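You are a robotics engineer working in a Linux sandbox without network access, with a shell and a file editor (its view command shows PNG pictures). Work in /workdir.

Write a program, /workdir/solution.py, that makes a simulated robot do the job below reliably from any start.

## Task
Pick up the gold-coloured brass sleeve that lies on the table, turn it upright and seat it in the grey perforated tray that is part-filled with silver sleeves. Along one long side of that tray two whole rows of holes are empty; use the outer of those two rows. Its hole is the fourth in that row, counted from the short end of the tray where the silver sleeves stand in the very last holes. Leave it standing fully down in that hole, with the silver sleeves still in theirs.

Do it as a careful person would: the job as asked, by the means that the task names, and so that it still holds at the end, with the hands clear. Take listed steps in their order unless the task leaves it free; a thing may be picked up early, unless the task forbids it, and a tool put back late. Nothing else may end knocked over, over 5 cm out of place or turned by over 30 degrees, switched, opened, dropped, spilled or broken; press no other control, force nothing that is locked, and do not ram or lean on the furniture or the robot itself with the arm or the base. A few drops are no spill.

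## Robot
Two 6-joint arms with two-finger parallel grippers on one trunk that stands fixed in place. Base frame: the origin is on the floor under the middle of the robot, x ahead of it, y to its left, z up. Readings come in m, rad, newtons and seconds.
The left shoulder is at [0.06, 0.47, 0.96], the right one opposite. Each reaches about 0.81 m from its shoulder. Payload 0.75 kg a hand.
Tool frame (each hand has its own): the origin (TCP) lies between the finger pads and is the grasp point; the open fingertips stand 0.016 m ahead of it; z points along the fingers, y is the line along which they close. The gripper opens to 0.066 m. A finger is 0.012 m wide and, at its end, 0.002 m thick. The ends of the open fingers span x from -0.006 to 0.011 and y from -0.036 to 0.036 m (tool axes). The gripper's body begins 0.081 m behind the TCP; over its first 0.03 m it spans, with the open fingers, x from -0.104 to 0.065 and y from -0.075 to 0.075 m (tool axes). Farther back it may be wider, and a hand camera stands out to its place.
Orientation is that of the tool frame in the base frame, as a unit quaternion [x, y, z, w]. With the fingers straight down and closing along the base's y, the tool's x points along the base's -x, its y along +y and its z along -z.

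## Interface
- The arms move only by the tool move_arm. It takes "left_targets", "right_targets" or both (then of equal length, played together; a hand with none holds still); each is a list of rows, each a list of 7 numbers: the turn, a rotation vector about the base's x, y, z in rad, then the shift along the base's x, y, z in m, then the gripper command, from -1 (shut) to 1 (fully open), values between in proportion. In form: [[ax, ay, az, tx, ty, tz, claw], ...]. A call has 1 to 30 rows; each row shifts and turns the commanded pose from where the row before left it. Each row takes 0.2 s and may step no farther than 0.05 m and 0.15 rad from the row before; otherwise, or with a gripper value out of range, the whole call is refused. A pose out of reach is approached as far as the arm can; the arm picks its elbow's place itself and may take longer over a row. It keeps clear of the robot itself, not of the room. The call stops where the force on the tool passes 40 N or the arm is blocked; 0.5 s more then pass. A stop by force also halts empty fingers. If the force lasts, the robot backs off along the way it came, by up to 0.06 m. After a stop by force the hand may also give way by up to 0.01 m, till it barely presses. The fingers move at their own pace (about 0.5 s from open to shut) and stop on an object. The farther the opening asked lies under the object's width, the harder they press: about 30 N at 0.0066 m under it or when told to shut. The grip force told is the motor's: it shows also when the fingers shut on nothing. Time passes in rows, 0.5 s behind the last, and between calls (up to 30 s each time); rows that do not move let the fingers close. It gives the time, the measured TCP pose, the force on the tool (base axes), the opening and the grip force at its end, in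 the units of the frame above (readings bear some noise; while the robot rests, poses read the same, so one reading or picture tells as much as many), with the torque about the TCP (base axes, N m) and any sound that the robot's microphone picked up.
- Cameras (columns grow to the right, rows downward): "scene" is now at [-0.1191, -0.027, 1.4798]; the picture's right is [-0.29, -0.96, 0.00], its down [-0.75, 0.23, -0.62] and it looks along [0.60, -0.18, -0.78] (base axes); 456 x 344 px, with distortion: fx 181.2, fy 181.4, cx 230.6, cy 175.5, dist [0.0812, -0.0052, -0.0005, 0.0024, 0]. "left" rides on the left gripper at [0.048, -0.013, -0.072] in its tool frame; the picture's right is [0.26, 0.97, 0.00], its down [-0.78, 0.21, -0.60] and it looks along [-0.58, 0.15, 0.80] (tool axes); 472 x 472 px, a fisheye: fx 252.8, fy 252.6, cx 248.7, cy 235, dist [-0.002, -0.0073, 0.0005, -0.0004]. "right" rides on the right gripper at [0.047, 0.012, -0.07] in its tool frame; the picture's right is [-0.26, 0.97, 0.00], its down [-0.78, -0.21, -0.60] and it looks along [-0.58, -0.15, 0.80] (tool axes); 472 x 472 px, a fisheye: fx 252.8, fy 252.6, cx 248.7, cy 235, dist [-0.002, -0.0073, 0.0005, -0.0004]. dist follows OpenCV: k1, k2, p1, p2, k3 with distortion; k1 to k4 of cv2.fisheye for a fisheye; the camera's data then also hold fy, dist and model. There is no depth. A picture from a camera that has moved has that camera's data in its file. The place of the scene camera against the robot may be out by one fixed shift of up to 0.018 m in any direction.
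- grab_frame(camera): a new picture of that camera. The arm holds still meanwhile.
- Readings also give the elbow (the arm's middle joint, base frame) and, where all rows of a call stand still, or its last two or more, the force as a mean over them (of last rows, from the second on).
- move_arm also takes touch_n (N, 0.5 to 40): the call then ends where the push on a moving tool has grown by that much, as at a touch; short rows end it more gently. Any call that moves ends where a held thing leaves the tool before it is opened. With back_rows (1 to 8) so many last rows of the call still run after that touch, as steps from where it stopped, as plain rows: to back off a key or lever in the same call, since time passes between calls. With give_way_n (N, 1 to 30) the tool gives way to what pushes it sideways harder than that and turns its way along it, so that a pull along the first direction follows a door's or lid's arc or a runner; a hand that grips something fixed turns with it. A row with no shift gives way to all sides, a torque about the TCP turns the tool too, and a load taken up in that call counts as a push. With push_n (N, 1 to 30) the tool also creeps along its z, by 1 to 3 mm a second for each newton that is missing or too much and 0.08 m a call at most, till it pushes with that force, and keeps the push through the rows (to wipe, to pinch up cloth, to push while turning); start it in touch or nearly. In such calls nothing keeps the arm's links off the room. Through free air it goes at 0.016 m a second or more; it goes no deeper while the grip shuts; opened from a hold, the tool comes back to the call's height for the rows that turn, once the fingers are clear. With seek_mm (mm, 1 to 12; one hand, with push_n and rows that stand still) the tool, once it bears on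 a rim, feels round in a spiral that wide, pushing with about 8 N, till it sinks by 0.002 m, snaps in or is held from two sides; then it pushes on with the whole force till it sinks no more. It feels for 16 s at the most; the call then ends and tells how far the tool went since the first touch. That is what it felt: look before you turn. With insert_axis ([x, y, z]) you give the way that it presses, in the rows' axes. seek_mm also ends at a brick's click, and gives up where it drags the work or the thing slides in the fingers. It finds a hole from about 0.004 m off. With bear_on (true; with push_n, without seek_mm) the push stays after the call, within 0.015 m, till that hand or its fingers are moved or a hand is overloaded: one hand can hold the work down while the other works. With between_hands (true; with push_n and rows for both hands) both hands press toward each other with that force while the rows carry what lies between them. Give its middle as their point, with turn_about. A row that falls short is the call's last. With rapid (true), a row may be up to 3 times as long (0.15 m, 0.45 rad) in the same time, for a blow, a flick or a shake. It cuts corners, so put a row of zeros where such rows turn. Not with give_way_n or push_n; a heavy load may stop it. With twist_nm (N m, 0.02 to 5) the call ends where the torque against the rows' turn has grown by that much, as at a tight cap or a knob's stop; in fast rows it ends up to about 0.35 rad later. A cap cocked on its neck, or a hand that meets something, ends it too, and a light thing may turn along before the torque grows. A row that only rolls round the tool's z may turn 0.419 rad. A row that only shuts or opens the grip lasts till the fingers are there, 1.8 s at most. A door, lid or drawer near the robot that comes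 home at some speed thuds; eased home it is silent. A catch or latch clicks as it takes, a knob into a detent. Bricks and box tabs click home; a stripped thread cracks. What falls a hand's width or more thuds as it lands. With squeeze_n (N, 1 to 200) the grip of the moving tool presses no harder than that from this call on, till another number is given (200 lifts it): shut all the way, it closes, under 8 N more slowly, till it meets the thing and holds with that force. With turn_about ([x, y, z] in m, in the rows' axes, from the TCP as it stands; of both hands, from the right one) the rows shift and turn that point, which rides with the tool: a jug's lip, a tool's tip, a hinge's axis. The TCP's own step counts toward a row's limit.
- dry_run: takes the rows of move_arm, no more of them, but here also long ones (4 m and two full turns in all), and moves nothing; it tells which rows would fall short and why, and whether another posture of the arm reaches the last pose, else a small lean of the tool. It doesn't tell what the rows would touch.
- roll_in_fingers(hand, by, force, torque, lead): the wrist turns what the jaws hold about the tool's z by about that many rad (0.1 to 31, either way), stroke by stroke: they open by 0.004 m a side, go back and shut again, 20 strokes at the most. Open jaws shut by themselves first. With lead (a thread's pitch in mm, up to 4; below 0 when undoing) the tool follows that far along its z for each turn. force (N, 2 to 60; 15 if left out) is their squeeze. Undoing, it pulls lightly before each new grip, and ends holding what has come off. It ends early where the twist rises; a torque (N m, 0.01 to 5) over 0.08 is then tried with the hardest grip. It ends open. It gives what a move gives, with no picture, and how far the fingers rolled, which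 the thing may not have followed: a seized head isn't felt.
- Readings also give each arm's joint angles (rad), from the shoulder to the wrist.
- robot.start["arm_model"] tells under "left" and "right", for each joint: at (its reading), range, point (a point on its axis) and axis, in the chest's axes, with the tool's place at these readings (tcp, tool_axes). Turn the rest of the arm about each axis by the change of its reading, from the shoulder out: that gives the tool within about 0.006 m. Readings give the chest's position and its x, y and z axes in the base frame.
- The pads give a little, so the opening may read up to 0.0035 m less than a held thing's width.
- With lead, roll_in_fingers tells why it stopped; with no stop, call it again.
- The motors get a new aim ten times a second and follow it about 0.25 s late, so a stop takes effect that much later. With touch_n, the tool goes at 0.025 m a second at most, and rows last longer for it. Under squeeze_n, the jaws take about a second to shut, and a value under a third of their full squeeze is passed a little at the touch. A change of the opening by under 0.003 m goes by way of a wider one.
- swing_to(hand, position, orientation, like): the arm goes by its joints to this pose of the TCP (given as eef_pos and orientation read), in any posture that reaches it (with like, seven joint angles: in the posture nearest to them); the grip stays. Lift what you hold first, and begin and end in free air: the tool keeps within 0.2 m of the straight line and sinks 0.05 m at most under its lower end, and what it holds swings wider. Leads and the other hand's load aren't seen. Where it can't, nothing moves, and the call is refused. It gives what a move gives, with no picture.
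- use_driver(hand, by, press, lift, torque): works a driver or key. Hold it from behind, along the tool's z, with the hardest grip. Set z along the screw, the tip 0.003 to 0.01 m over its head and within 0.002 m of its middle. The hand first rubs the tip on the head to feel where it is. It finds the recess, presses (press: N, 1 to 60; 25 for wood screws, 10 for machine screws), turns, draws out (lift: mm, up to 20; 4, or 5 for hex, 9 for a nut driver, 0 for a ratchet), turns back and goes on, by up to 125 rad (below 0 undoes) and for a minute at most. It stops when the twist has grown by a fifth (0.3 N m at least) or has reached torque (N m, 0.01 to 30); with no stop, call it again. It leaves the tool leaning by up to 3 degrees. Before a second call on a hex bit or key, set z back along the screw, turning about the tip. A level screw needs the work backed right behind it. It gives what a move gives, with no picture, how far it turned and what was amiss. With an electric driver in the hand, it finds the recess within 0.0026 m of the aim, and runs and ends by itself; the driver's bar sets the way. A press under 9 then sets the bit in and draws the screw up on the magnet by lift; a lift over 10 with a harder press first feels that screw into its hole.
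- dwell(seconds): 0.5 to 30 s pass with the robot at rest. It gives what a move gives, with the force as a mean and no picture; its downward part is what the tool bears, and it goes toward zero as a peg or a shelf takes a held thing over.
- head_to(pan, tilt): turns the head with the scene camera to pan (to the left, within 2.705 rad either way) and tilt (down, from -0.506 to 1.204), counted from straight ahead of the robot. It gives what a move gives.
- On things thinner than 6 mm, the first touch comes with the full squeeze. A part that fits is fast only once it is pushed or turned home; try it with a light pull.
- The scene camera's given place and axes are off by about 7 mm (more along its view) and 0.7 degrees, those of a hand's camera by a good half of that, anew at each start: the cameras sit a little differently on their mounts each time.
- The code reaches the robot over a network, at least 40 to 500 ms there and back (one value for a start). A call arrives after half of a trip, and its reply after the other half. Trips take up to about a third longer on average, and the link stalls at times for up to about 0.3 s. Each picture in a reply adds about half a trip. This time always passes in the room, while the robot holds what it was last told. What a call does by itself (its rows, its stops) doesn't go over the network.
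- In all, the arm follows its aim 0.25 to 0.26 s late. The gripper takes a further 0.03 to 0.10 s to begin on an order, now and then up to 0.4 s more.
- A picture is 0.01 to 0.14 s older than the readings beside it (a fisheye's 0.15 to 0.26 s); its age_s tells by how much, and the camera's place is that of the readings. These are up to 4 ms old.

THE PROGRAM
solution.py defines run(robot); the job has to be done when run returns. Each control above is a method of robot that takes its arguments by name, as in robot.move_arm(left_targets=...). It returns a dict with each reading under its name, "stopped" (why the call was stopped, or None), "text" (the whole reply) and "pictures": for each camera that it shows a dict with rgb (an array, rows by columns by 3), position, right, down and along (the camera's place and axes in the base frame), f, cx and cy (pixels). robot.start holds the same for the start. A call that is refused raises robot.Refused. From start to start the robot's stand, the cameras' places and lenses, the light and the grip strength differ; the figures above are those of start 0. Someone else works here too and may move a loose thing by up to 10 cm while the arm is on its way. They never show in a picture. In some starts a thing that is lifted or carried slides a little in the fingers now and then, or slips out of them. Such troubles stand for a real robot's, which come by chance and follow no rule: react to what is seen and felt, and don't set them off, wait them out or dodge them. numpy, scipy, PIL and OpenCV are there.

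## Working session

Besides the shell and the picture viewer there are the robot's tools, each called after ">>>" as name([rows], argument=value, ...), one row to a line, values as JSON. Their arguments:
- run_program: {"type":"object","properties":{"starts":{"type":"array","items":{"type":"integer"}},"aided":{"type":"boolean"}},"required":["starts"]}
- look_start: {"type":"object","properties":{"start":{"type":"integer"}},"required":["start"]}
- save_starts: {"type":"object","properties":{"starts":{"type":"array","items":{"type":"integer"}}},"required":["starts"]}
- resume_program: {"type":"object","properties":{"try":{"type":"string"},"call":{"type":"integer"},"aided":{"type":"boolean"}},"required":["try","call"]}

Start 0 reads:
clock: 0.0
left_eef_pos: [0.3457, 0.0774, 1.0037]
left_orientation: [0.001, 1.0, 0.005, -0.004]
left_force: [0.6, 0.1, 0.7]
left_torque: [-0.05, -0.02, 0.0]
left_opening: 0.0662
left_grasp_force: 0.1
left_joint angles: [0.942, 0.468, 0.0, 1.098, 0.0, 1.592, 0.939]
left_elbow: [0.1696, 0.3172, 1.1992]
right_eef_pos: [0.2615, -0.1251, 1.0896]
right_orientation: [-0.001, 1.0, -0.005, -0.003]
right_force: [-0.1, -0.3, 0.6]
right_torque: [-0.06, -0.01, 0.02]
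right_opening: 0.0659
right_grasp_force: 0.1
right_joint angles: [1.042, 0.152, 0.0, 1.279, 0.0, 1.721, 1.04]
right_elbow: [0.1117, -0.3789, 1.2483]
chest position: [-0.0001, -0.0001, 0.9601]
chest axes: [[1.0, 0.0, 0.0], [0.0, 1.0, 0.0], [0.0, 0.0, 1.0]]
head pan, tilt: [-0.298, 0.897]
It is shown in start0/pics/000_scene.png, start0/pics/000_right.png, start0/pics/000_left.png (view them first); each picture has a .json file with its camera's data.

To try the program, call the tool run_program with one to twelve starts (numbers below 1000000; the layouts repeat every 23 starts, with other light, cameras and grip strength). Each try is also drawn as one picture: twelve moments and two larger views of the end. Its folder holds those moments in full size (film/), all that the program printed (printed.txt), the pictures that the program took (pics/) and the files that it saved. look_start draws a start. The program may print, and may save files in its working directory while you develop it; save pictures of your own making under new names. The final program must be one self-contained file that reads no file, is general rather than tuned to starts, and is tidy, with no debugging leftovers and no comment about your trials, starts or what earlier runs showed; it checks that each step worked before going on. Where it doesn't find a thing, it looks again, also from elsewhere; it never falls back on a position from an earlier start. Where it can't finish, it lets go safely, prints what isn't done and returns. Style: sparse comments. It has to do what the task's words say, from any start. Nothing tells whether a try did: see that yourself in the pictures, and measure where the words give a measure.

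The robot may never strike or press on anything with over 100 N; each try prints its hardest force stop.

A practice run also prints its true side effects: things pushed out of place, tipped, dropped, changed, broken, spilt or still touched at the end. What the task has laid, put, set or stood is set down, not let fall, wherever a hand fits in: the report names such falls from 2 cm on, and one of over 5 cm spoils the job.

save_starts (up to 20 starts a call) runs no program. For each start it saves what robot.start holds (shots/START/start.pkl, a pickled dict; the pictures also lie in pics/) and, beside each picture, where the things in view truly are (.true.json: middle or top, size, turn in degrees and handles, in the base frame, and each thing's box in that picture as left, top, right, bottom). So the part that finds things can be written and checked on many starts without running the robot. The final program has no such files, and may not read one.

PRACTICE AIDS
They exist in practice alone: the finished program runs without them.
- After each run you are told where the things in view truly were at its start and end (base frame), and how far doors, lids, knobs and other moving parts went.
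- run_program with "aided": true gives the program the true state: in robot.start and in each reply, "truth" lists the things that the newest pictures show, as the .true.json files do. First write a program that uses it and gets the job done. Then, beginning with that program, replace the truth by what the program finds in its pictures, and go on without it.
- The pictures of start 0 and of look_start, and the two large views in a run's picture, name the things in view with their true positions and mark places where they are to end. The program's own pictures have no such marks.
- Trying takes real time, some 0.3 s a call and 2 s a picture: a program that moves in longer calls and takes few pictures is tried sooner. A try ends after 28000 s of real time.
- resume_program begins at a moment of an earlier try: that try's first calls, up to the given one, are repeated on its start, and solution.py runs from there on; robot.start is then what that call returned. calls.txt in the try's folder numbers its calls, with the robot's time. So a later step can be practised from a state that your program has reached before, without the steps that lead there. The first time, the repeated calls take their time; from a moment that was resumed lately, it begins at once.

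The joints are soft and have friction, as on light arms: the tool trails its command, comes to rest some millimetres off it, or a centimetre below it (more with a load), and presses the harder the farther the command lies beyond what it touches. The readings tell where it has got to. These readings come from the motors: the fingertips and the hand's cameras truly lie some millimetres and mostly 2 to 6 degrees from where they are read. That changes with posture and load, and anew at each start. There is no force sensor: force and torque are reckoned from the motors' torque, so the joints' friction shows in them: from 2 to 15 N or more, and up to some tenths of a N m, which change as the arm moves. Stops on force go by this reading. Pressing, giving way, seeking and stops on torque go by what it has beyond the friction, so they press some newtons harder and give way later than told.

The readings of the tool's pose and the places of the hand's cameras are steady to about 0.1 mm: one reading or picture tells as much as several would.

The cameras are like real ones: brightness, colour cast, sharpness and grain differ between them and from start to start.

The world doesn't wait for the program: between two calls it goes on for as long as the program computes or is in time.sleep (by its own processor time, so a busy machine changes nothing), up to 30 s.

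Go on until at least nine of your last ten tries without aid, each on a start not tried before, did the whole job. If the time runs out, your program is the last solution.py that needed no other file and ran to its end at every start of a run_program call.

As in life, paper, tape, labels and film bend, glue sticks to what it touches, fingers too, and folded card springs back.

```bash
cd /workdir; ls -laR . | head -50; cat start0/pics/*.json; nproc; python3 -V; python3 -c "import cv2, scipy, numpy; print(cv2.__version__, scipy.__version__, numpy.__version__)"
```

```text
.:
total 16
drwxr-xr-x  4 agent agent 4096 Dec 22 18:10 .
drwxr-xr-x 22 root  root  4096 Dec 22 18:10 ..
drwxr-xr-x  2 agent agent 4096 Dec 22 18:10 pics
drwxr-xr-x  3 agent agent 4096 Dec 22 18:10 start0

./pics:
total 8
drwxr-xr-x 2 agent agent 4096 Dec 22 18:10 .
drwxr-xr-x 4 agent agent 4096 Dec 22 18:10 ..

./start0:
total 12
drwxr-xr-x 3 agent agent 4096 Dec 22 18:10 .
drwxr-xr-x 4 agent agent 4096 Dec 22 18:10 ..
drwxr-xr-x 2 agent agent 4096 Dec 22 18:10 pics

./start0/pics:
total 860
drwxr-xr-x 2 agent agent   4096 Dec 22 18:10 .
drwxr-xr-x 3 agent agent   4096 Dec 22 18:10 ..
-rw-r--r-- 1 agent agent    274 Jan  1  1970 000_left.json
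-rw-r--r-- 1 agent agent 310122 Jan  1  1970 000_left.png
-rw-r--r-- 1 agent agent    277 Jan  1  1970 000_right.json
-rw-r--r-- 1 agent agent 305261 Jan  1  1970 000_right.png
-rw-r--r-- 1 agent agent    279 Jan  1  1970 000_scene.json
-rw-r--r-- 1 agent agent 240091 Jan  1  1970 000_scene.png
{"position": [0.2967, 0.0643, 1.0753], "right": [-0.2539, 0.9672, 0.0125], "down": [0.781, 0.1974, 0.5924], "along": [0.5705, 0.1601, -0.8055], "f": 252.8, "cx": 248.7, "cy": 235.0, "fy": 252.6, "dist": [-0.002, -0.0073, 0.0005, -0.0004], "model": "fisheye", "age_s": 0.183}{"position": [0.2146, -0.1118, 1.1597], "right": [0.2543, 0.9671, -0.011], "down": [0.7794, -0.1982, 0.5944], "along": [0.5727, -0.1597, -0.8041], "f": 252.8, "cx": 248.7, "cy": 235.0, "fy": 252.6, "dist": [-0.002, -0.0073, 0.0005, -0.0004], "model": "fisheye", "age_s": 0.225}{"position": [-0.1191, -0.027, 1.4798], "right": [-0.2937, -0.9559, 0.0], "down": [-0.7472, 0.2296, -0.6237], "along": [0.5962, -0.1832, -0.7817], "f": 181.2, "cx": 230.6, "cy": 175.5, "fy": 181.4, "dist": [0.0812, -0.0052, -0.0005, 0.0024, 0], "model": "radial", "age_s": 0.043}2
Python 3.13.15
4.12.0 1.16.1 2.3.5
```

View /workdir/start0/pics/000_scene.png

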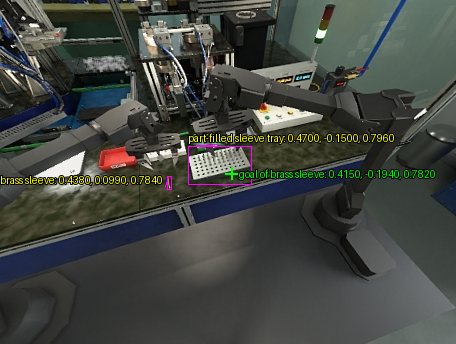

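View /workdir/start0/pics/000_right.png

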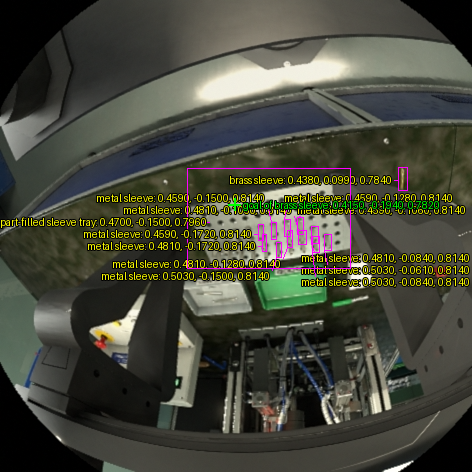

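View /workdir/start0/pics/000_left.png

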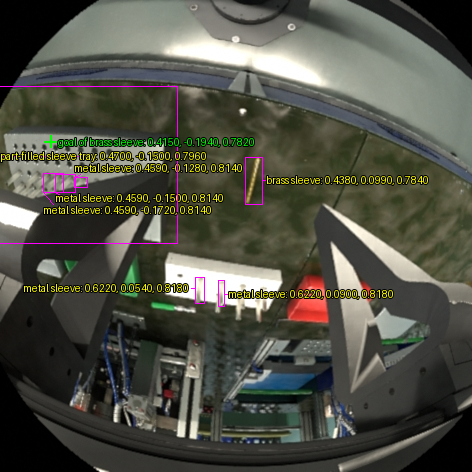

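>>> save_starts(starts=[0,1,2,3,4,5,6,7,8,9,10,11,12,13,14,15,16,17,18,19])

```text
shots/0: start.pkl, pics/000_scene.true.json, pics/000_right.true.json, pics/000_left.true.json
shots/1: start.pkl, pics/000_scene.true.json, pics/000_right.true.json, pics/000_left.true.json
shots/2: start.pkl, pics/000_scene.true.json, pics/000_right.true.json, pics/000_left.true.json
shots/3: start.pkl, pics/000_scene.true.json, pics/000_right.true.json, pics/000_left.true.json
shots/4: start.pkl, pics/000_scene.true.json, pics/000_right.true.json, pics/000_left.true.json
shots/5: start.pkl, pics/000_scene.true.json, pics/000_right.true.json, pics/000_left.true.json
shots/6: start.pkl, pics/000_scene.true.json, pics/000_right.true.json, pics/000_left.true.json
shots/7: start.pkl, pics/000_scene.true.json, pics/000_right.true.json, pics/000_left.true.json
shots/8: start.pkl, pics/000_scene.true.json, pics/000_right.true.json, pics/000_left.true.json
shots/9: start.pkl, pics/000_scene.true.json, pics/000_right.true.json, pics/000_left.true.json
shots/10: start.pkl, pics/000_scene.true.json, pics/000_right.true.json, pics/000_left.true.json
shots/11: start.pkl, pics/000_scene.true.json, pics/000_right.true.json, pics/000_left.true.json
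shots/12: start.pkl, pics/000_scene.true.json, pics/000_right.true.json, pics/000_left.true.json
shots/13: start.pkl, pics/000_scene.true.json, pics/000_right.true.json, pics/000_left.true.json
shots/14: start.pkl, pics/000_scene.true.json, pics/000_right.true.json, pics/000_left.true.json
shots/15: start.pkl, pics/000_scene.true.json, pics/000_right.true.json, pics/000_left.true.json
shots/16: start.pkl, pics/000_scene.true.json, pics/000_right.true.json, pics/000_left.true.json
shots/17: start.pkl, pics/000_scene.true.json, pics/000_right.true.json, pics/000_left.true.json
shots/18: start.pkl, pics/000_scene.true.json, pics/000_right.true.json, pics/000_left.true.json
shots/19: start.pkl, pics/000_scene.true.json, pics/000_right.true.json, pics/000_left.true.json
```

>>> look_start(start=1)

```text
clock: 0.0
left_eef_pos: [0.3221, 0.1481, 1.0481]
left_orientation: [0.0, 1.0, 0.005, -0.005]
left_force: [0.4, -0.1, 0.4]
left_torque: [-0.03, 0.01, 0.01]
left_opening: 0.0664
left_grasp_force: 0.0
left_joint angles: [0.888, 0.199, 0.0, 1.354, 0.0, 1.602, 0.887]
left_elbow: [0.1336, 0.3809, 1.2423]
right_eef_pos: [0.3296, -0.1288, 0.9893]
right_orientation: [-0.001, 1.0, -0.005, -0.004]
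right_force: [0.5, 0.0, -0.5]
right_torque: [0.06, -0.03, 0.01]
right_opening: 0.0659
right_grasp_force: 0.1
right_joint angles: [0.902, 0.283, 0.0, 1.431, 0.0, 1.442, 0.899]
right_elbow: [0.1472, -0.3599, 1.2318]
chest position: [0.0001, -0.0, 0.96]
chest axes: [[1.0, -0.0002, 0.0], [0.0002, 1.0, 0.0], [0.0, 0.0, 1.0]]
head pan, tilt: [-0.03, 1.101]
pictures: runs/002_start1/pics/000_scene.png, runs/002_start1/pics/000_right.png, runs/002_start1/pics/000_left.png
```

```bash
cd /workdir; ls -R shots/0; for f in shots/0/pics/*.true.json; do echo $f; cat $f; echo; done; python3 -c "
import pickle
s=pickle.load(open('shots/0/start.pkl','rb'))
for k,v in s.items():
    if k=='pictures':
        for c,p in v.items(): print(c,{a:(b if a!='rgb' else b.shape) for a,b in p.items()})
    else: print(k,repr(v))
"
```

```text
shots/0:
pics
start.pkl

shots/0/pics:
000_left.json
000_left.png
000_left.true.json
000_right.json
000_right.png
000_right.true.json
000_scene.json
000_scene.png
000_scene.true.json
shots/0/pics/000_left.true.json
{"time_s": 0.0, "things": [{"name": "brass sleeve", "centre": [0.438, 0.099, 0.784], "size": [0.008, 0.008, 0.065], "yaw": -90.0, "tilt": 90, "foot_top_z": [0.779, 0.788], "box": [245, 157, 262, 204]}, {"name": "front row tray hole", "top": [0.415, -0.194, 0.782], "size": [0.01, 0.01], "yaw": -90.0}, {"name": "metal sleeve", "centre": [0.481, -0.084, 0.814], "size": [0.008, 0.008, 0.065], "yaw": 94.0, "tilt": 0, "foot_top_z": [0.782, 0.847]}, {"name": "metal sleeve", "centre": [0.503, -0.061, 0.814], "size": [0.008, 0.008, 0.065], "yaw": -82.0, "tilt": 0, "foot_top_z": [0.782, 0.847]}, {"name": "metal sleeve", "centre": [0.459, -0.106, 0.814], "size": [0.008, 0.008, 0.065], "yaw": -67.0, "tilt": 0, "foot_top_z": [0.782, 0.847]}, {"name": "metal sleeve",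 "centre": [0.503, -0.084, 0.814], "size": [0.008, 0.008, 0.065], "yaw": -59.0, "tilt": 0, "foot_top_z": [0.782, 0.847]}, {"name": "metal sleeve", "centre": [0.481, -0.106, 0.814], "size": [0.008, 0.008, 0.065], "yaw": 117.0, "tilt": 0, "foot_top_z": [0.782, 0.847]}, {"name": "metal sleeve", "centre": [0.459, -0.128, 0.814], "size": [0.008, 0.008, 0.065], "yaw": -44.0, "tilt": 0, "foot_top_z": [0.782, 0.847], "box": [74, 177, 87, 187]}, {"name": "metal sleeve", "centre": [0.481, -0.128, 0.814], "size": [0.008, 0.008, 0.065], "yaw": 140.0, "tilt": 0, "foot_top_z": [0.782, 0.847]}, {"name": "metal sleeve", "centre": [0.459, -0.15, 0.814], "size": [0.008, 0.008, 0.065], "yaw": -21.0, "tilt": 0, "foot_top_z": [0.782, 0.847], "box": [55, 174, 75, 192]}, {"name": "part-filled sleeve tray", "centre": [0.47, -0.15, 0.796], "size": [0.274, 0.15, 0.033], "yaw": -90.0, "tilt": 0, "foot_top_z": [0.78, 0.813], "box": [-8, 86, 177, 243]}, {"name": "metal sleeve", "centre": [0.459, -0.172, 0.814], "size": [0.008, 0.008, 0.065], "yaw": 2.0, "tilt": 0, "foot_top_z": [0.782, 0.847], "box": [43, 173, 63, 192]}, {"name": "metal sleeve", "centre": [0.503, -0.15, 0.814], "size": [0.008, 0.008, 0.065], "yaw": 10.0, "tilt": 0, "foot_top_z": [0.782, 0.847]}, {"name": "metal sleeve", "centre": [0.622, 0.054, 0.818], "size": [0.008, 0.008, 0.065], "yaw": 30.0, "tilt": 0, "foot_top_z": [0.786, 0.851], "box": [195, 277, 204, 303]}, {"name": "metal sleeve", "centre": [0.622, 0.09, 0.818], "size": [0.008, 0.008, 0.065], "yaw": -10.0, "tilt": 0, "foot_top_z": [0.786, 0.851], "box": [218, 280, 224, 306]}, {"name": "metal sleeve", "centre": [0.481, -0.172, 0.814], "size": [0.008, 0.008, 0.065], "yaw": 163.0, "tilt": 0, "foot_top_z": [0.782, 0.847]}]}
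shots/0/pics/000_right.true.json
{"time_s": 0.0, "things": [{"name": "brass sleeve", "centre": [0.438, 0.099, 0.784], "size": [0.008, 0.008, 0.065], "yaw": -90.0, "tilt": 90, "foot_top_z": [0.779, 0.788], "box": [398, 167, 407, 190]}, {"name": "front row tray hole", "top": [0.415, -0.194, 0.782], "size": [0.01, 0.01], "yaw": -90.0}, {"name": "metal sleeve", "centre": [0.481, -0.084, 0.814], "size": [0.008, 0.008, 0.065], "yaw": 94.0, "tilt": 0, "foot_top_z": [0.782, 0.847], "box": [311, 226, 318, 243]}, {"name": "metal sleeve", "centre": [0.503, -0.061, 0.814], "size": [0.008, 0.008, 0.065], "yaw": -82.0, "tilt": 0, "foot_top_z": [0.782, 0.847], "box": [324, 234, 331, 250]}, {"name": "metal sleeve", "centre": [0.459, -0.106, 0.814], "size": [0.008, 0.008, 0.065], "yaw": -67.0, "tilt": 0, "foot_top_z": [0.782, 0.847], "box": [297, 217, 303, 234]}, {"name": "metal sleeve", "centre": [0.503, -0.084, 0.814], "size": [0.008, 0.008, 0.065], "yaw": -59.0, "tilt": 0, "foot_top_z": [0.782, 0.847], "box": [312, 236, 319, 252]}, {"name": "metal sleeve", "centre": [0.481, -0.106, 0.814], "size": [0.008, 0.008, 0.065], "yaw": 117.0, "tilt": 0, "foot_top_z": [0.782, 0.847], "box": [298, 230, 306, 244]}, {"name": "metal sleeve", "centre": [0.459, -0.128, 0.814], "size": [0.008, 0.008, 0.065], "yaw": -44.0, "tilt": 0, "foot_top_z": [0.782, 0.847], "box": [284, 219, 290, 236]}, {"name": "metal sleeve", "centre": [0.481, -0.128, 0.814], "size": [0.008, 0.008, 0.065], "yaw": 140.0, "tilt": 0, "foot_top_z": [0.782, 0.847], "box": [287, 230, 292, 247]}, {"name": "metal sleeve", "centre": [0.459, -0.15, 0.814], "size": [0.008, 0.008, 0.065], "yaw": -21.0, "tilt": 0, "foot_top_z": [0.782, 0.847], "box": [271, 222, 276, 239]}, {"name": "part-filled sleeve tray", "centre": [0.47, -0.15, 0.796],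 "size": [0.274, 0.15, 0.033], "yaw": -90.0, "tilt": 0, "foot_top_z": [0.78, 0.813], "box": [187, 168, 350, 268]}, {"name": "metal sleeve", "centre": [0.459, -0.172, 0.814], "size": [0.008, 0.008, 0.065], "yaw": 2.0, "tilt": 0, "foot_top_z": [0.782, 0.847], "box": [258, 224, 263, 240]}, {"name": "metal sleeve", "centre": [0.503, -0.15, 0.814], "size": [0.008, 0.008, 0.065], "yaw": 10.0, "tilt": 0, "foot_top_z": [0.782, 0.847], "box": [276, 242, 281, 257]}, {"name": "metal sleeve", "centre": [0.622, 0.054, 0.818], "size": [0.008, 0.008, 0.065], "yaw": 30.0, "tilt": 0, "foot_top_z": [0.786, 0.851]}, {"name": "metal sleeve", "centre": [0.622, 0.09, 0.818], "size": [0.008, 0.008, 0.065], "yaw": -10.0, "tilt": 0, "foot_top_z": [0.786, 0.851]}, {"name": "metal sleeve", "centre": [0.481, -0.172, 0.814], "size": [0.008, 0.008, 0.065], "yaw": 163.0, "tilt": 0, "foot_top_z": [0.782, 0.847], "box": [262, 234, 266, 251]}]}
shots/0/pics/000_scene.true.json
{"time_s": 0.0, "things": [{"name": "brass sleeve", "centre": [0.438, 0.099, 0.784], "size": [0.008, 0.008, 0.065], "yaw": -90.0, "tilt": 90, "foot_top_z": [0.779, 0.788], "box": [167, 176, 171, 189]}, {"name": "front row tray hole", "top": [0.415, -0.194, 0.782], "size": [0.01, 0.01], "yaw": -90.0}, {"name": "metal sleeve", "centre": [0.481, -0.084, 0.814], "size": [0.008, 0.008, 0.065], "yaw": 94.0, "tilt": 0, "foot_top_z": [0.782, 0.847]}, {"name": "metal sleeve", "centre": [0.503, -0.061, 0.814], "size": [0.008, 0.008, 0.065], "yaw": -82.0, "tilt": 0, "foot_top_z": [0.782, 0.847]}, {"name": "metal sleeve", "centre": [0.459, -0.106, 0.814], "size": [0.008, 0.008, 0.065], "yaw": -67.0, "tilt": 0, "foot_top_z": [0.782, 0.847]}, {"name": "metal sleeve", "centre": [0.503, -0.084, 0.814], "size": [0.008, 0.008, 0.065], "yaw": -59.0,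 "tilt": 0, "foot_top_z": [0.782, 0.847]}, {"name": "metal sleeve", "centre": [0.481, -0.106, 0.814], "size": [0.008, 0.008, 0.065], "yaw": 117.0, "tilt": 0, "foot_top_z": [0.782, 0.847]}, {"name": "metal sleeve", "centre": [0.459, -0.128, 0.814], "size": [0.008, 0.008, 0.065], "yaw": -44.0, "tilt": 0, "foot_top_z": [0.782, 0.847]}, {"name": "metal sleeve", "centre": [0.481, -0.128, 0.814], "size": [0.008, 0.008, 0.065], "yaw": 140.0, "tilt": 0, "foot_top_z": [0.782, 0.847]}, {"name": "metal sleeve", "centre": [0.459, -0.15, 0.814], "size": [0.008, 0.008, 0.065], "yaw": -21.0, "tilt": 0, "foot_top_z": [0.782, 0.847]}, {"name": "part-filled sleeve tray", "centre": [0.47, -0.15, 0.796], "size": [0.274, 0.15, 0.033], "yaw": -90.0, "tilt": 0, "foot_top_z": [0.78, 0.813], "box": [188, 146, 251, 184]}, {"name": "metal sleeve", "centre": [0.459, -0.172, 0.814], "size": [0.008, 0.008, 0.065], "yaw": 2.0, "tilt": 0, "foot_top_z": [0.782, 0.847]}, {"name": "metal sleeve", "centre": [0.503, -0.15, 0.814], "size": [0.008, 0.008, 0.065], "yaw": 10.0, "tilt": 0, "foot_top_z": [0.782, 0.847]}, {"name": "metal sleeve", "centre": [0.622, 0.054, 0.818], "size": [0.008, 0.008, 0.065], "yaw": 30.0, "tilt": 0, "foot_top_z": [0.786, 0.851]}, {"name": "metal sleeve", "centre": [0.622, 0.09, 0.818], "size": [0.008, 0.008, 0.065], "yaw": -10.0, "tilt": 0, "foot_top_z": [0.786, 0.851]}, {"name": "metal sleeve", "centre": [0.481, -0.172, 0.814], "size": [0.008, 0.008, 0.065], "yaw": 163.0, "tilt": 0, "foot_top_z": [0.782, 0.847]}]}
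stopped None
text 'clock: 0.0\nleft_eef_pos: [0.3457, 0.0774, 1.0037]\nleft_orientation: [0.001, 1.0, 0.005, -0.004]\nleft_force: [0.6, 0.1, 0.7]\nleft_torque: [-0.05, -0.02, 0.0]\nleft_opening: 0.0662\nleft_grasp_force: 0.1\nleft_joint angles: [0.942, 0.468, 0.0, 1.098, 0.0, 1.592, 0.939]\nleft_elbow: [0.1696, 0.3172, 1.1992]\nright_eef_pos: [0.2615, -0.1251, 1.0896]\nright_orientation: [-0.001, 1.0, -0.005, -0.003]\nright_force: [-0.1, -0.3, 0.6]\nright_torque: [-0.06, -0.01, 0.02]\nright_opening: 0.0659\nright_grasp_force: 0.1\nright_joint angles: [1.042, 0.152, 0.0, 1.279, 0.0, 1.721, 1.04]\nright_elbow: [0.1117, -0.3789, 1.2483]\nchest position: [-0.0001, -0.0001, 0.9601]\nchest axes: [[1.0, 0.0, 0.0], [0.0, 1.0, 0.0], [0.0, 0.0, 1.0]]\nhead pan, tilt: [-0.298, 0.897]'
clock 0.0
left_eef_pos [0.3457, 0.0774, 1.0037]
left_orientation [0.001, 1.0, 0.005, -0.004]
left_force [0.6, 0.1, 0.7]
left_torque [-0.05, -0.02, 0.0]
left_opening 0.0662
left_grasp_force 0.1
left_joint angles [0.942, 0.468, 0.0, 1.098, 0.0, 1.592, 0.939]
left_elbow [0.1696, 0.3172, 1.1992]
right_eef_pos [0.2615, -0.1251, 1.0896]
right_orientation [-0.001, 1.0, -0.005, -0.003]
right_force [-0.1, -0.3, 0.6]
right_torque [-0.06, -0.01, 0.02]
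right_opening 0.0659
right_grasp_force 0.1
right_joint angles [1.042, 0.152, 0.0, 1.279, 0.0, 1.721, 1.04]
right_elbow [0.1117, -0.3789, 1.2483]
chest position [-0.0001, -0.0001, 0.9601]
chest axes [[1.0, 0.0, 0.0], [0.0, 1.0, 0.0], [0.0, 0.0, 1.0]]
head pan, tilt [-0.298, 0.897]
scene {'position': array([-0.1191, -0.027 ,  1.4798]), 'right': array([-0.2937, -0.9559,  0.    ]), 'down': array([-0.7472,  0.2296, -0.6237]), 'along': array([ 0.5962, -0.1832, -0.7817]), 'f': 181.2, 'cx': 230.6, 'cy': 175.5, 'fy': 181.4, 'dist': array([ 0.0812, -0.0052, -0.0005,  0.0024,  0.    ]), 'model': 'radial', 'age_s': 0.043, 'rgb': (344, 456, 3)}
right {'position': array([ 0.2146, -0.1118,  1.1597]), 'right': array([ 0.2543,  0.9671, -0.011 ]), 'down': array([ 0.7794, -0.1982,  0.5944]), 'along': array([ 0.5727, -0.1597, -0.8041]), 'f': 252.8, 'cx': 248.7, 'cy': 235.0, 'fy': 252.6, 'dist': array([-0.002 , -0.0073,  0.0005, -0.0004]), 'model': 'fisheye', 'age_s': 0.225, 'rgb': (472, 472, 3)}
left {'position': array([0.2967, 0.0643, 1.0753]), 'right': array([-0.2539,  0.9672,  0.0125]), 'down': array([0.781 , 0.1974, 0.5924]), 'along': array([ 0.5705,  0.1601, -0.8055]), 'f': 252.8, 'cx': 248.7, 'cy': 235.0, 'fy': 252.6, 'dist': array([-0.002 , -0.0073,  0.0005, -0.0004]), 'model': 'fisheye', 'age_s': 0.183, 'rgb': (472, 472, 3)}
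arm_model {'left': {'at': [0.94195, 0.46688, 0.0, 1.09711, 0.0007, 1.59174, 0.93934], 'range': [[-3.05433, 3.05433], [-1.81514, 1.22173], [0.0, 0.0], [0.03491, 3.10669], [-3.05433, 3.05433], [-1.8326, 2.19911], [-3.05433, 3.05433]], 'point': [[0.06, 0.47, -0.0481], [0.06, 0.47, 0.0], [0.06, 0.47, 0.0], [0.1707, 0.3178, 0.2411], [0.2884, 0.1561, 0.2424], [0.3472, 0.0752, 0.2431], [0.3463, 0.0764, 0.1384]], 'axis': [[0.0, 0.0, -1.0], [0.8087, 0.5883, 0.0], [0.0, 0.0, 0.0], [0.8087, 0.5883, 0.0], [-0.5883, 0.8086, -0.0068], [0.8087, 0.5883, -0.0008], [0.0089, -0.011, 0.9999]], 'slides': [False, False, False, False, False, False, False], 'tcp': [0.3455, 0.0774, 0.0434], 'tool_axes': [[-1.0, 0.0018, 0.0082], [0.0019, 0.9999, 0.011], [-0.0081, 0.011, -0.9999]]}, 'right': {'at': [1.04214, 0.15254, 0.0, 1.27863, 0.00035, 1.72177, 1.03934], 'range': [[-3.05433, 3.05433], [-1.81514, 1.22173], [0.0, 0.0], [0.03491, 3.10669], [-3.05433, 3.05433], [-1.8326, 2.19911], [-3.05433, 3.05433]], 'point': [[0.06, -0.47, -0.048], [0.06, -0.47, 0.0], [0.06, -0.47, 0.0], [0.1127, -0.3798, 0.2875], [0.2126, -0.2088, 0.3153], [0.2626, -0.1233, 0.3292], [0.2619, -0.1243, 0.2244]], 'axis': [[0.0, 0.0, 1.0], [-0.8634, 0.5044, 0.0], [0.0, 0.0, 0.0], [-0.8634, 0.5044, 0.0], [0.4995, 0.8551, 0.1391], [-0.8635, 0.5044, 0.0004], [-0.0061, -0.0096, -0.9999]], 'slides': [False, False, False, False, False, False, False], 'tcp': [0.2614, -0.1252, 0.1295], 'tool_axes': [[-1.0, -0.0019, 0.0053], [-0.0019, 1.0, -0.0096], [-0.0053, -0.0096, -0.9999]]}}
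```

>>> save_starts(starts=[20,21,22,23,24,25,26,27,28,29,30,31,32,33,34,35,36,37,38,39])

```text
shots/20: start.pkl, pics/000_scene.true.json, pics/000_right.true.json, pics/000_left.true.json
shots/21: start.pkl, pics/000_scene.true.json, pics/000_right.true.json, pics/000_left.true.json
shots/22: start.pkl, pics/000_scene.true.json, pics/000_right.true.json, pics/000_left.true.json
shots/23: start.pkl, pics/000_scene.true.json, pics/000_right.true.json, pics/000_left.true.json
shots/24: start.pkl, pics/000_scene.true.json, pics/000_right.true.json, pics/000_left.true.json
shots/25: start.pkl, pics/000_scene.true.json, pics/000_right.true.json, pics/000_left.true.json
shots/26: start.pkl, pics/000_scene.true.json, pics/000_right.true.json, pics/000_left.true.json
shots/27: start.pkl, pics/000_scene.true.json, pics/000_right.true.json, pics/000_left.true.json
shots/28: start.pkl, pics/000_scene.true.json, pics/000_right.true.json, pics/000_left.true.json
shots/29: start.pkl, pics/000_scene.true.json, pics/000_right.true.json, pics/000_left.true.json
shots/30: start.pkl, pics/000_scene.true.json, pics/000_right.true.json, pics/000_left.true.json
shots/31: start.pkl, pics/000_scene.true.json, pics/000_right.true.json, pics/000_left.true.json
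shots/32: start.pkl, pics/000_scene.true.json, pics/000_right.true.json, pics/000_left.true.json
shots/33: start.pkl, pics/000_scene.true.json, pics/000_right.true.json, pics/000_left.true.json
shots/34: start.pkl, pics/000_scene.true.json, pics/000_right.true.json, pics/000_left.true.json
shots/35: start.pkl, pics/000_scene.true.json, pics/000_right.true.json, pics/000_left.true.json
shots/36: start.pkl, pics/000_scene.true.json, pics/000_right.true.json, pics/000_left.true.json
shots/37: start.pkl, pics/000_scene.true.json, pics/000_right.true.json, pics/000_left.true.json
shots/38: start.pkl, pics/000_scene.true.json, pics/000_right.true.json, pics/000_left.true.json
shots/39: start.pkl, pics/000_scene.true.json, pics/000_right.true.json, pics/000_left.true.json
```

```bash
cd /workdir; mkdir -p tools viz; cat > tools/summ.py <<'E'
import pickle, json, numpy as np
for s in range(40):
    st=pickle.load(open(f'shots/{s}/start.pkl','rb'))
    T={}
    sl=set()
    for c in ['scene','left','right']:
        for t in json.load(open(f'shots/{s}/pics/000_{c}.true.json'))['things']:
            if t['name']=='metal sleeve': sl.add(tuple(t['centre']))
            else: T[t['name']]=t
    b=T.get('brass sleeve');h=T.get('front row tray hole');tr=T.get('part-filled sleeve tray')
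    print(s,'brass',b['centre'],b['yaw'],b['size'],'hole',h and h['top'],'tray',tr['centre'],tr['yaw'],tr['size'],len(sl),'L',st['left_eef_pos'],'R',st['right_eef_pos'],st['head pan, tilt'],[k for k in T if k not in('brass sleeve','front row tray hole','part-filled sleeve tray')])
E
python3 tools/summ.py
python3 -c "
import cv2,numpy as np
ims=[cv2.imread(f'shots/{s}/pics/000_scene.png') for s in range(12)]
print([i.shape for i in ims])
ims=[cv2.resize(i,(456,344)) for i in ims]
cv2.imwrite('viz/a.png',np.vstack([np.hstack(ims[i*4:i*4+4]) for i in range(3)]))
"
```

```text
0 brass [0.438, 0.099, 0.784] -90.0 [0.008, 0.008, 0.065] hole [0.415, -0.194, 0.782] tray [0.47, -0.15, 0.796] -90.0 [0.274, 0.15, 0.033] 13 L [0.3457, 0.0774, 1.0037] R [0.2615, -0.1251, 1.0896] [-0.298, 0.897] []
[(344, 456, 3), (344, 456, 3), (344, 456, 3), (344, 456, 3), (344, 456, 3), (344, 456, 3), (344, 456, 3), (344, 456, 3), (344, 456, 3), (344, 456, 3), (344, 456, 3), (344, 456, 3)]Traceback (most recent call last):
  File "/workdir/tools/summ.py", line 11, in <module>
    print(s,'brass',b['centre'],b['yaw'],b['size'],'hole',h and h['top'],'tray',tr['centre'],tr['yaw'],tr['size'],len(sl),'L',st['left_eef_pos'],'R',st['right_eef_pos'],st['head pan, tilt'],[k for k in T if k not in('brass sleeve','front row tray hole','part-filled sleeve tray')])
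                                                                                ~~^^^^^^^^^^
TypeError: 'NoneType' object is not subscriptable
```

View /workdir/viz/a.png

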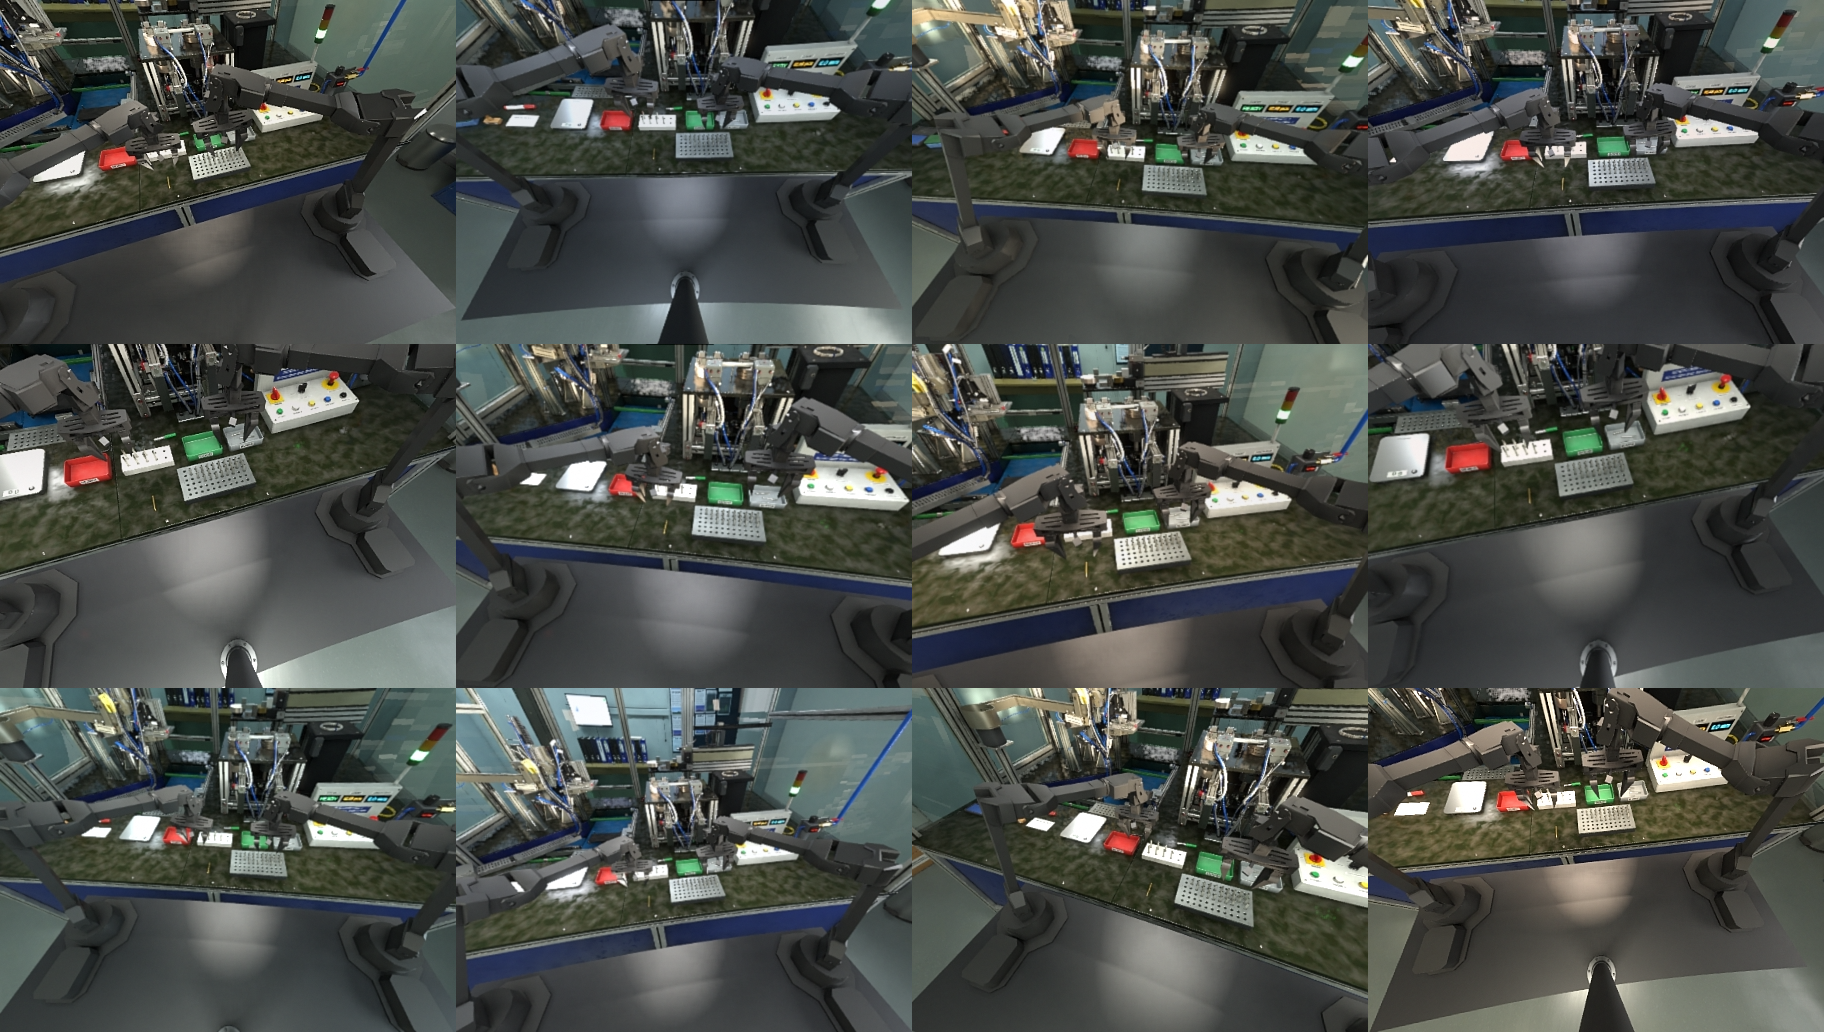

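```bash
cd /workdir; cat > tools/summ.py <<'E'
import pickle, json, numpy as np
for s in range(40):
    st=pickle.load(open(f'shots/{s}/start.pkl','rb'))
    T={}
    sl=set()
    for c in ['scene','left','right']:
        for t in json.load(open(f'shots/{s}/pics/000_{c}.true.json'))['things']:
            if t['name']=='metal sleeve': sl.add(tuple(t['centre']))
            else: T[t['name']]=t
    print(s,[(k,v.get('centre',v.get('top')),v.get('yaw')) for k,v in T.items()],len(sl),st['pictures']['scene']['f'],st['pictures']['left']['f'],st['pictures']['left']['rgb'].shape)
E
python3 tools/summ.py; cat shots/1/pics/000_scene.true.json
```

```text
0 [('brass sleeve', [0.438, 0.099, 0.784], -90.0), ('front row tray hole', [0.415, -0.194, 0.782], -90.0), ('part-filled sleeve tray', [0.47, -0.15, 0.796], -90.0)] 13 181.2 252.8 (472, 472, 3)
1 [('brass sleeve', [0.338, 0.149, 0.784], -90.0), ('front row tray hole', [0.315, -0.144, 0.782], -90.0)] 14 159.4 252.8 (472, 472, 3)
2 [('brass sleeve', [0.388, 0.149, 0.784], -90.0), ('front row tray hole', [0.365, -0.144, 0.782], -90.0)] 14 181.2 252.8 (472, 472, 3)
3 [('brass sleeve', [0.438, 0.099, 0.784], -90.0), ('front row tray hole', [0.415, -0.194, 0.782], -90.0)] 14 202.5 252.8 (472, 472, 3)
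4 [('brass sleeve', [0.338, 0.149, 0.784], -90.0), ('front row tray hole', [0.315, -0.144, 0.782], -90.0)] 14 204.1 252.8 (472, 472, 3)
5 [('brass sleeve', [0.388, 0.149, 0.784], -90.0), ('front row tray hole', [0.365, -0.144, 0.782], -90.0)] 14 213.5 252.8 (472, 472, 3)
6 [('brass sleeve', [0.438, 0.099, 0.784], -90.0), ('front row tray hole', [0.415, -0.194, 0.782], -90.0)] 14 230.5 252.8 (472, 472, 3)
7 [('brass sleeve', [0.338, 0.149, 0.784], -90.0), ('front row tray hole', [0.315, -0.144, 0.782], -90.0)] 14 206.5 252.8 (472, 472, 3)
8 [('brass sleeve', [0.388, 0.149, 0.784], -90.0), ('front row tray hole', [0.365, -0.144, 0.782], -90.0), ('part-filled sleeve tray', [0.42, -0.1, 0.796], -90.0)] 13 163.3 252.8 (472, 472, 3)
9 [('brass sleeve', [0.438, 0.099, 0.784], -90.0), ('front row tray hole', [0.415, -0.194, 0.782], -90.0)] 14 167.1 252.8 (472, 472, 3)
10 [('brass sleeve', [0.338, 0.149, 0.784], -90.0), ('front row tray hole', [0.315, -0.144, 0.782], -90.0), ('short metal sleeve', [0.558, 0.14, 0.814], -90.0), ('sleeve rack', [0.54, 0.14, 0.793], -90.0), ('reject tray', [0.55, 0.36, 0.796], -90.0)] 11 198.3 252.8 (472, 472, 3)
11 [('brass sleeve', [0.388, 0.149, 0.784], -90.0), ('front row tray hole', [0.365, -0.144, 0.782], -90.0)] 14 165.1 252.8 (472, 472, 3)
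12 [('brass sleeve', [0.438, 0.099, 0.784], -90.0), ('front row tray hole', [0.415, -0.194, 0.782], -90.0)] 14 213.4 252.8 (472, 472, 3)
13 [('brass sleeve', [0.338, 0.149, 0.784], -90.0), ('front row tray hole', [0.315, -0.144, 0.782], -90.0)] 14 197.3 252.8 (472, 472, 3)
14 [('brass sleeve', [0.388, 0.149, 0.784], -90.0), ('front row tray hole', [0.365, -0.144, 0.782], -90.0), ('part-filled sleeve tray', [0.42, -0.1, 0.796], -90.0)] 13 167.4 252.8 (472, 472, 3)
15 [('brass sleeve', [0.338, 0.149, 0.784], -90.0), ('front row tray hole', [0.315, -0.144, 0.782], -90.0)] 14 227.0 252.8 (472, 472, 3)
16 [('brass sleeve', [0.388, 0.149, 0.784], -90.0), ('front row tray hole', [0.365, -0.144, 0.782], -90.0)] 14 198.0 252.8 (472, 472, 3)
17 [('brass sleeve', [0.338, 0.149, 0.784], -90.0), ('front row tray hole', [0.315, -0.144, 0.782], -90.0)] 14 187.4 252.8 (472, 472, 3)
18 [('brass sleeve', [0.388, 0.149, 0.784], -90.0), ('front row tray hole', [0.365, -0.144, 0.782], -90.0), ('part-filled sleeve tray', [0.42, -0.1, 0.796], -90.0)] 13 199.3 252.8 (472, 472, 3)
19 [('brass sleeve', [0.388, 0.149, 0.784], -90.0), ('front row tray hole', [0.365, -0.144, 0.782], -90.0)] 14 163.1 252.8 (472, 472, 3)
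20 [('brass sleeve', [0.388, 0.149, 0.784], -90.0), ('front row tray hole', [0.365, -0.144, 0.782], -90.0)] 14 185.5 252.8 (472, 472, 3)
21 [('brass sleeve', [0.388, 0.149, 0.784], -90.0), ('front row tray hole', [0.365, -0.144, 0.782], -90.0), ('part-filled sleeve tray', [0.42, -0.1, 0.796], -90.0)] 13 189.9 252.8 (472, 472, 3)
22 [('brass sleeve', [0.388, 0.149, 0.784], -90.0), ('front row tray hole', [0.365, -0.144, 0.782], -90.0)] 14 172.6 252.8 (472, 472, 3)
23 [('brass sleeve', [0.438, 0.099, 0.784], -90.0), ('front row tray hole', [0.415, -0.194, 0.782], -90.0)] 14 207.2 252.8 (472, 472, 3)
24 [('brass sleeve', [0.338, 0.149, 0.784], -90.0), ('front row tray hole', [0.315, -0.144, 0.782], -90.0)] 14 173.2 252.8 (472, 472, 3)
25 [('brass sleeve', [0.388, 0.149, 0.784], -90.0), ('front row tray hole', [0.365, -0.144, 0.782], -90.0)] 14 182.4 252.8 (472, 472, 3)
26 [('brass sleeve', [0.438, 0.099, 0.784], -90.0), ('front row tray hole', [0.415, -0.194, 0.782], -90.0), ('part-filled sleeve tray', [0.47, -0.15, 0.796], -90.0)] 13 214.6 252.8 (472, 472, 3)
27 [('brass sleeve', [0.338, 0.149, 0.784], -90.0), ('front row tray hole', [0.315, -0.144, 0.782], -90.0)] 14 206.0 252.8 (472, 472, 3)
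28 [('brass sleeve', [0.388, 0.149, 0.784], -90.0), ('front row tray hole', [0.365, -0.144, 0.782], -90.0)] 14 168.3 252.8 (472, 472, 3)
29 [('brass sleeve', [0.438, 0.099, 0.784], -90.0), ('front row tray hole', [0.415, -0.194, 0.782], -90.0)] 14 176.0 252.8 (472, 472, 3)
30 [('brass sleeve', [0.338, 0.149, 0.784], -90.0), ('front row tray hole', [0.315, -0.144, 0.782], -90.0)] 14 164.6 252.8 (472, 472, 3)
31 [('brass sleeve', [0.388, 0.149, 0.784], -90.0), ('front row tray hole', [0.365, -0.144, 0.782], -90.0)] 14 194.7 252.8 (472, 472, 3)
32 [('brass sleeve', [0.438, 0.099, 0.784], -90.0), ('front row tray hole', [0.415, -0.194, 0.782], -90.0)] 14 217.6 252.8 (472, 472, 3)
33 [('brass sleeve', [0.338, 0.149, 0.784], -90.0), ('front row tray hole', [0.315, -0.144, 0.782], -90.0)] 14 170.0 252.8 (472, 472, 3)
34 [('brass sleeve', [0.388, 0.149, 0.784], -90.0), ('front row tray hole', [0.365, -0.144, 0.782], -90.0)] 14 209.2 252.8 (472, 472, 3)
35 [('brass sleeve', [0.438, 0.099, 0.784], -90.0), ('front row tray hole', [0.415, -0.194, 0.782], -90.0), ('part-filled sleeve tray', [0.47, -0.15, 0.796], -90.0)] 13 164.7 252.8 (472, 472, 3)
36 [('brass sleeve', [0.338, 0.149, 0.784], -90.0), ('front row tray hole', [0.315, -0.144, 0.782], -90.0)] 14 202.0 252.8 (472, 472, 3)
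37 [('brass sleeve', [0.388, 0.149, 0.784], -90.0), ('front row tray hole', [0.365, -0.144, 0.782], -90.0)] 14 200.6 252.8 (472, 472, 3)
38 [('brass sleeve', [0.338, 0.149, 0.784], -90.0), ('front row tray hole', [0.315, -0.144, 0.782], -90.0)] 14 200.8 252.8 (472, 472, 3)
39 [('brass sleeve', [0.388, 0.149, 0.784], -90.0), ('front row tray hole', [0.365, -0.144, 0.782], -90.0), ('sleeve rack', [0.59, 0.14, 0.793], -90.0), ('short metal sleeve', [0.608, 0.14, 0.814], -90.0)] 12 202.9 252.8 (472, 472, 3)
{"time_s": 0.0, "things": [{"name": "brass sleeve", "centre": [0.338, 0.149, 0.784], "size": [0.008, 0.008, 0.065], "yaw": -90.0, "tilt": 90, "foot_top_z": [0.779, 0.788], "box": [197, 148, 199, 160]}, {"name": "front row tray hole", "top": [0.315, -0.144, 0.782], "size": [0.01, 0.01], "yaw": -90.0}, {"name": "metal sleeve", "centre": [0.359, -0.122, 0.814], "size": [0.008, 0.008, 0.065], "yaw": 2.0, "tilt": 0, "foot_top_z": [0.782, 0.847]}, {"name": "metal sleeve", "centre": [0.359, -0.144, 0.814], "size": [0.008, 0.008, 0.065], "yaw": 25.0, "tilt": 0, "foot_top_z": [0.782, 0.847]}, {"name": "metal sleeve", "centre": [0.359, -0.1, 0.814], "size": [0.008, 0.008, 0.065], "yaw": -21.0, "tilt": 0, "foot_top_z": [0.782, 0.847]}, {"name": "metal sleeve", "centre": [0.359, -0.167, 0.814], "size": [0.008, 0.008, 0.065], "yaw": 48.0, "tilt": 0, "foot_top_z": [0.782, 0.847]}, {"name": "metal sleeve", "centre": [0.381, -0.122, 0.814], "size": [0.008, 0.008, 0.065], "yaw": 163.0, "tilt": 0, "foot_top_z": [0.782, 0.847]}, {"name": "metal sleeve", "centre": [0.359, -0.078, 0.814], "size": [0.008, 0.008, 0.065], "yaw": -44.0, "tilt": 0, "foot_top_z": [0.782, 0.847]}, {"name": "metal sleeve", "centre": [0.381, -0.144, 0.814], "size": [0.008, 0.008, 0.065], "yaw": -174.0, "tilt": 0, "foot_top_z":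 [0.782, 0.847]}, {"name": "metal sleeve", "centre": [0.381, -0.167, 0.814], "size": [0.008, 0.008, 0.065], "yaw": -151.0, "tilt": 0, "foot_top_z": [0.782, 0.847]}, {"name": "metal sleeve", "centre": [0.381, -0.078, 0.814], "size": [0.008, 0.008, 0.065], "yaw": 140.0, "tilt": 0, "foot_top_z": [0.782, 0.847]}, {"name": "metal sleeve", "centre": [0.359, -0.056, 0.814], "size": [0.008, 0.008, 0.065], "yaw": -67.0, "tilt": 0, "foot_top_z": [0.782, 0.847]}, {"name": "metal sleeve", "centre": [0.403, -0.122, 0.814], "size": [0.008, 0.008, 0.065], "yaw": 33.0, "tilt": 0, "foot_top_z": [0.782, 0.847]}, {"name": "metal sleeve", "centre": [0.403, -0.144, 0.814], "size": [0.008, 0.008, 0.065], "yaw": 56.0, "tilt": 0, "foot_top_z": [0.782, 0.847]}, {"name": "metal sleeve", "centre": [0.403, -0.1, 0.814], "size": [0.008, 0.008, 0.065], "yaw": 10.0, "tilt": 0, "foot_top_z": [0.782, 0.847]}, {"name": "metal sleeve", "centre": [0.381, -0.189, 0.814], "size": [0.008, 0.008, 0.065], "yaw": -128.0, "tilt": 0, "foot_top_z": [0.782, 0.847]}]}
```

```bash
cd /workdir; python3 -c "
import cv2,numpy as np
ims=[cv2.imread(f'shots/{s}/pics/000_right.png') for s in [0,1,2,4]]
ims=[cv2.resize(i,None,fx=1.8,fy=1.8,interpolation=cv2.INTER_CUBIC) for i in ims]
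cv2.imwrite('viz/a.png',np.vstack([np.hstack(ims[i*2:i*2+2]) for i in range(2)]))
ims=[cv2.imread(f'shots/{s}/pics/000_left.png') for s in [0,1,2,4]]
ims=[cv2.resize(i,None,fx=1.8,fy=1.8,interpolation=cv2.INTER_CUBIC) for i in ims]
cv2.imwrite('viz/b.png',np.vstack([np.hstack(ims[i*2:i*2+2]) for i in range(2)]))
"
```

```text
(no output)
```

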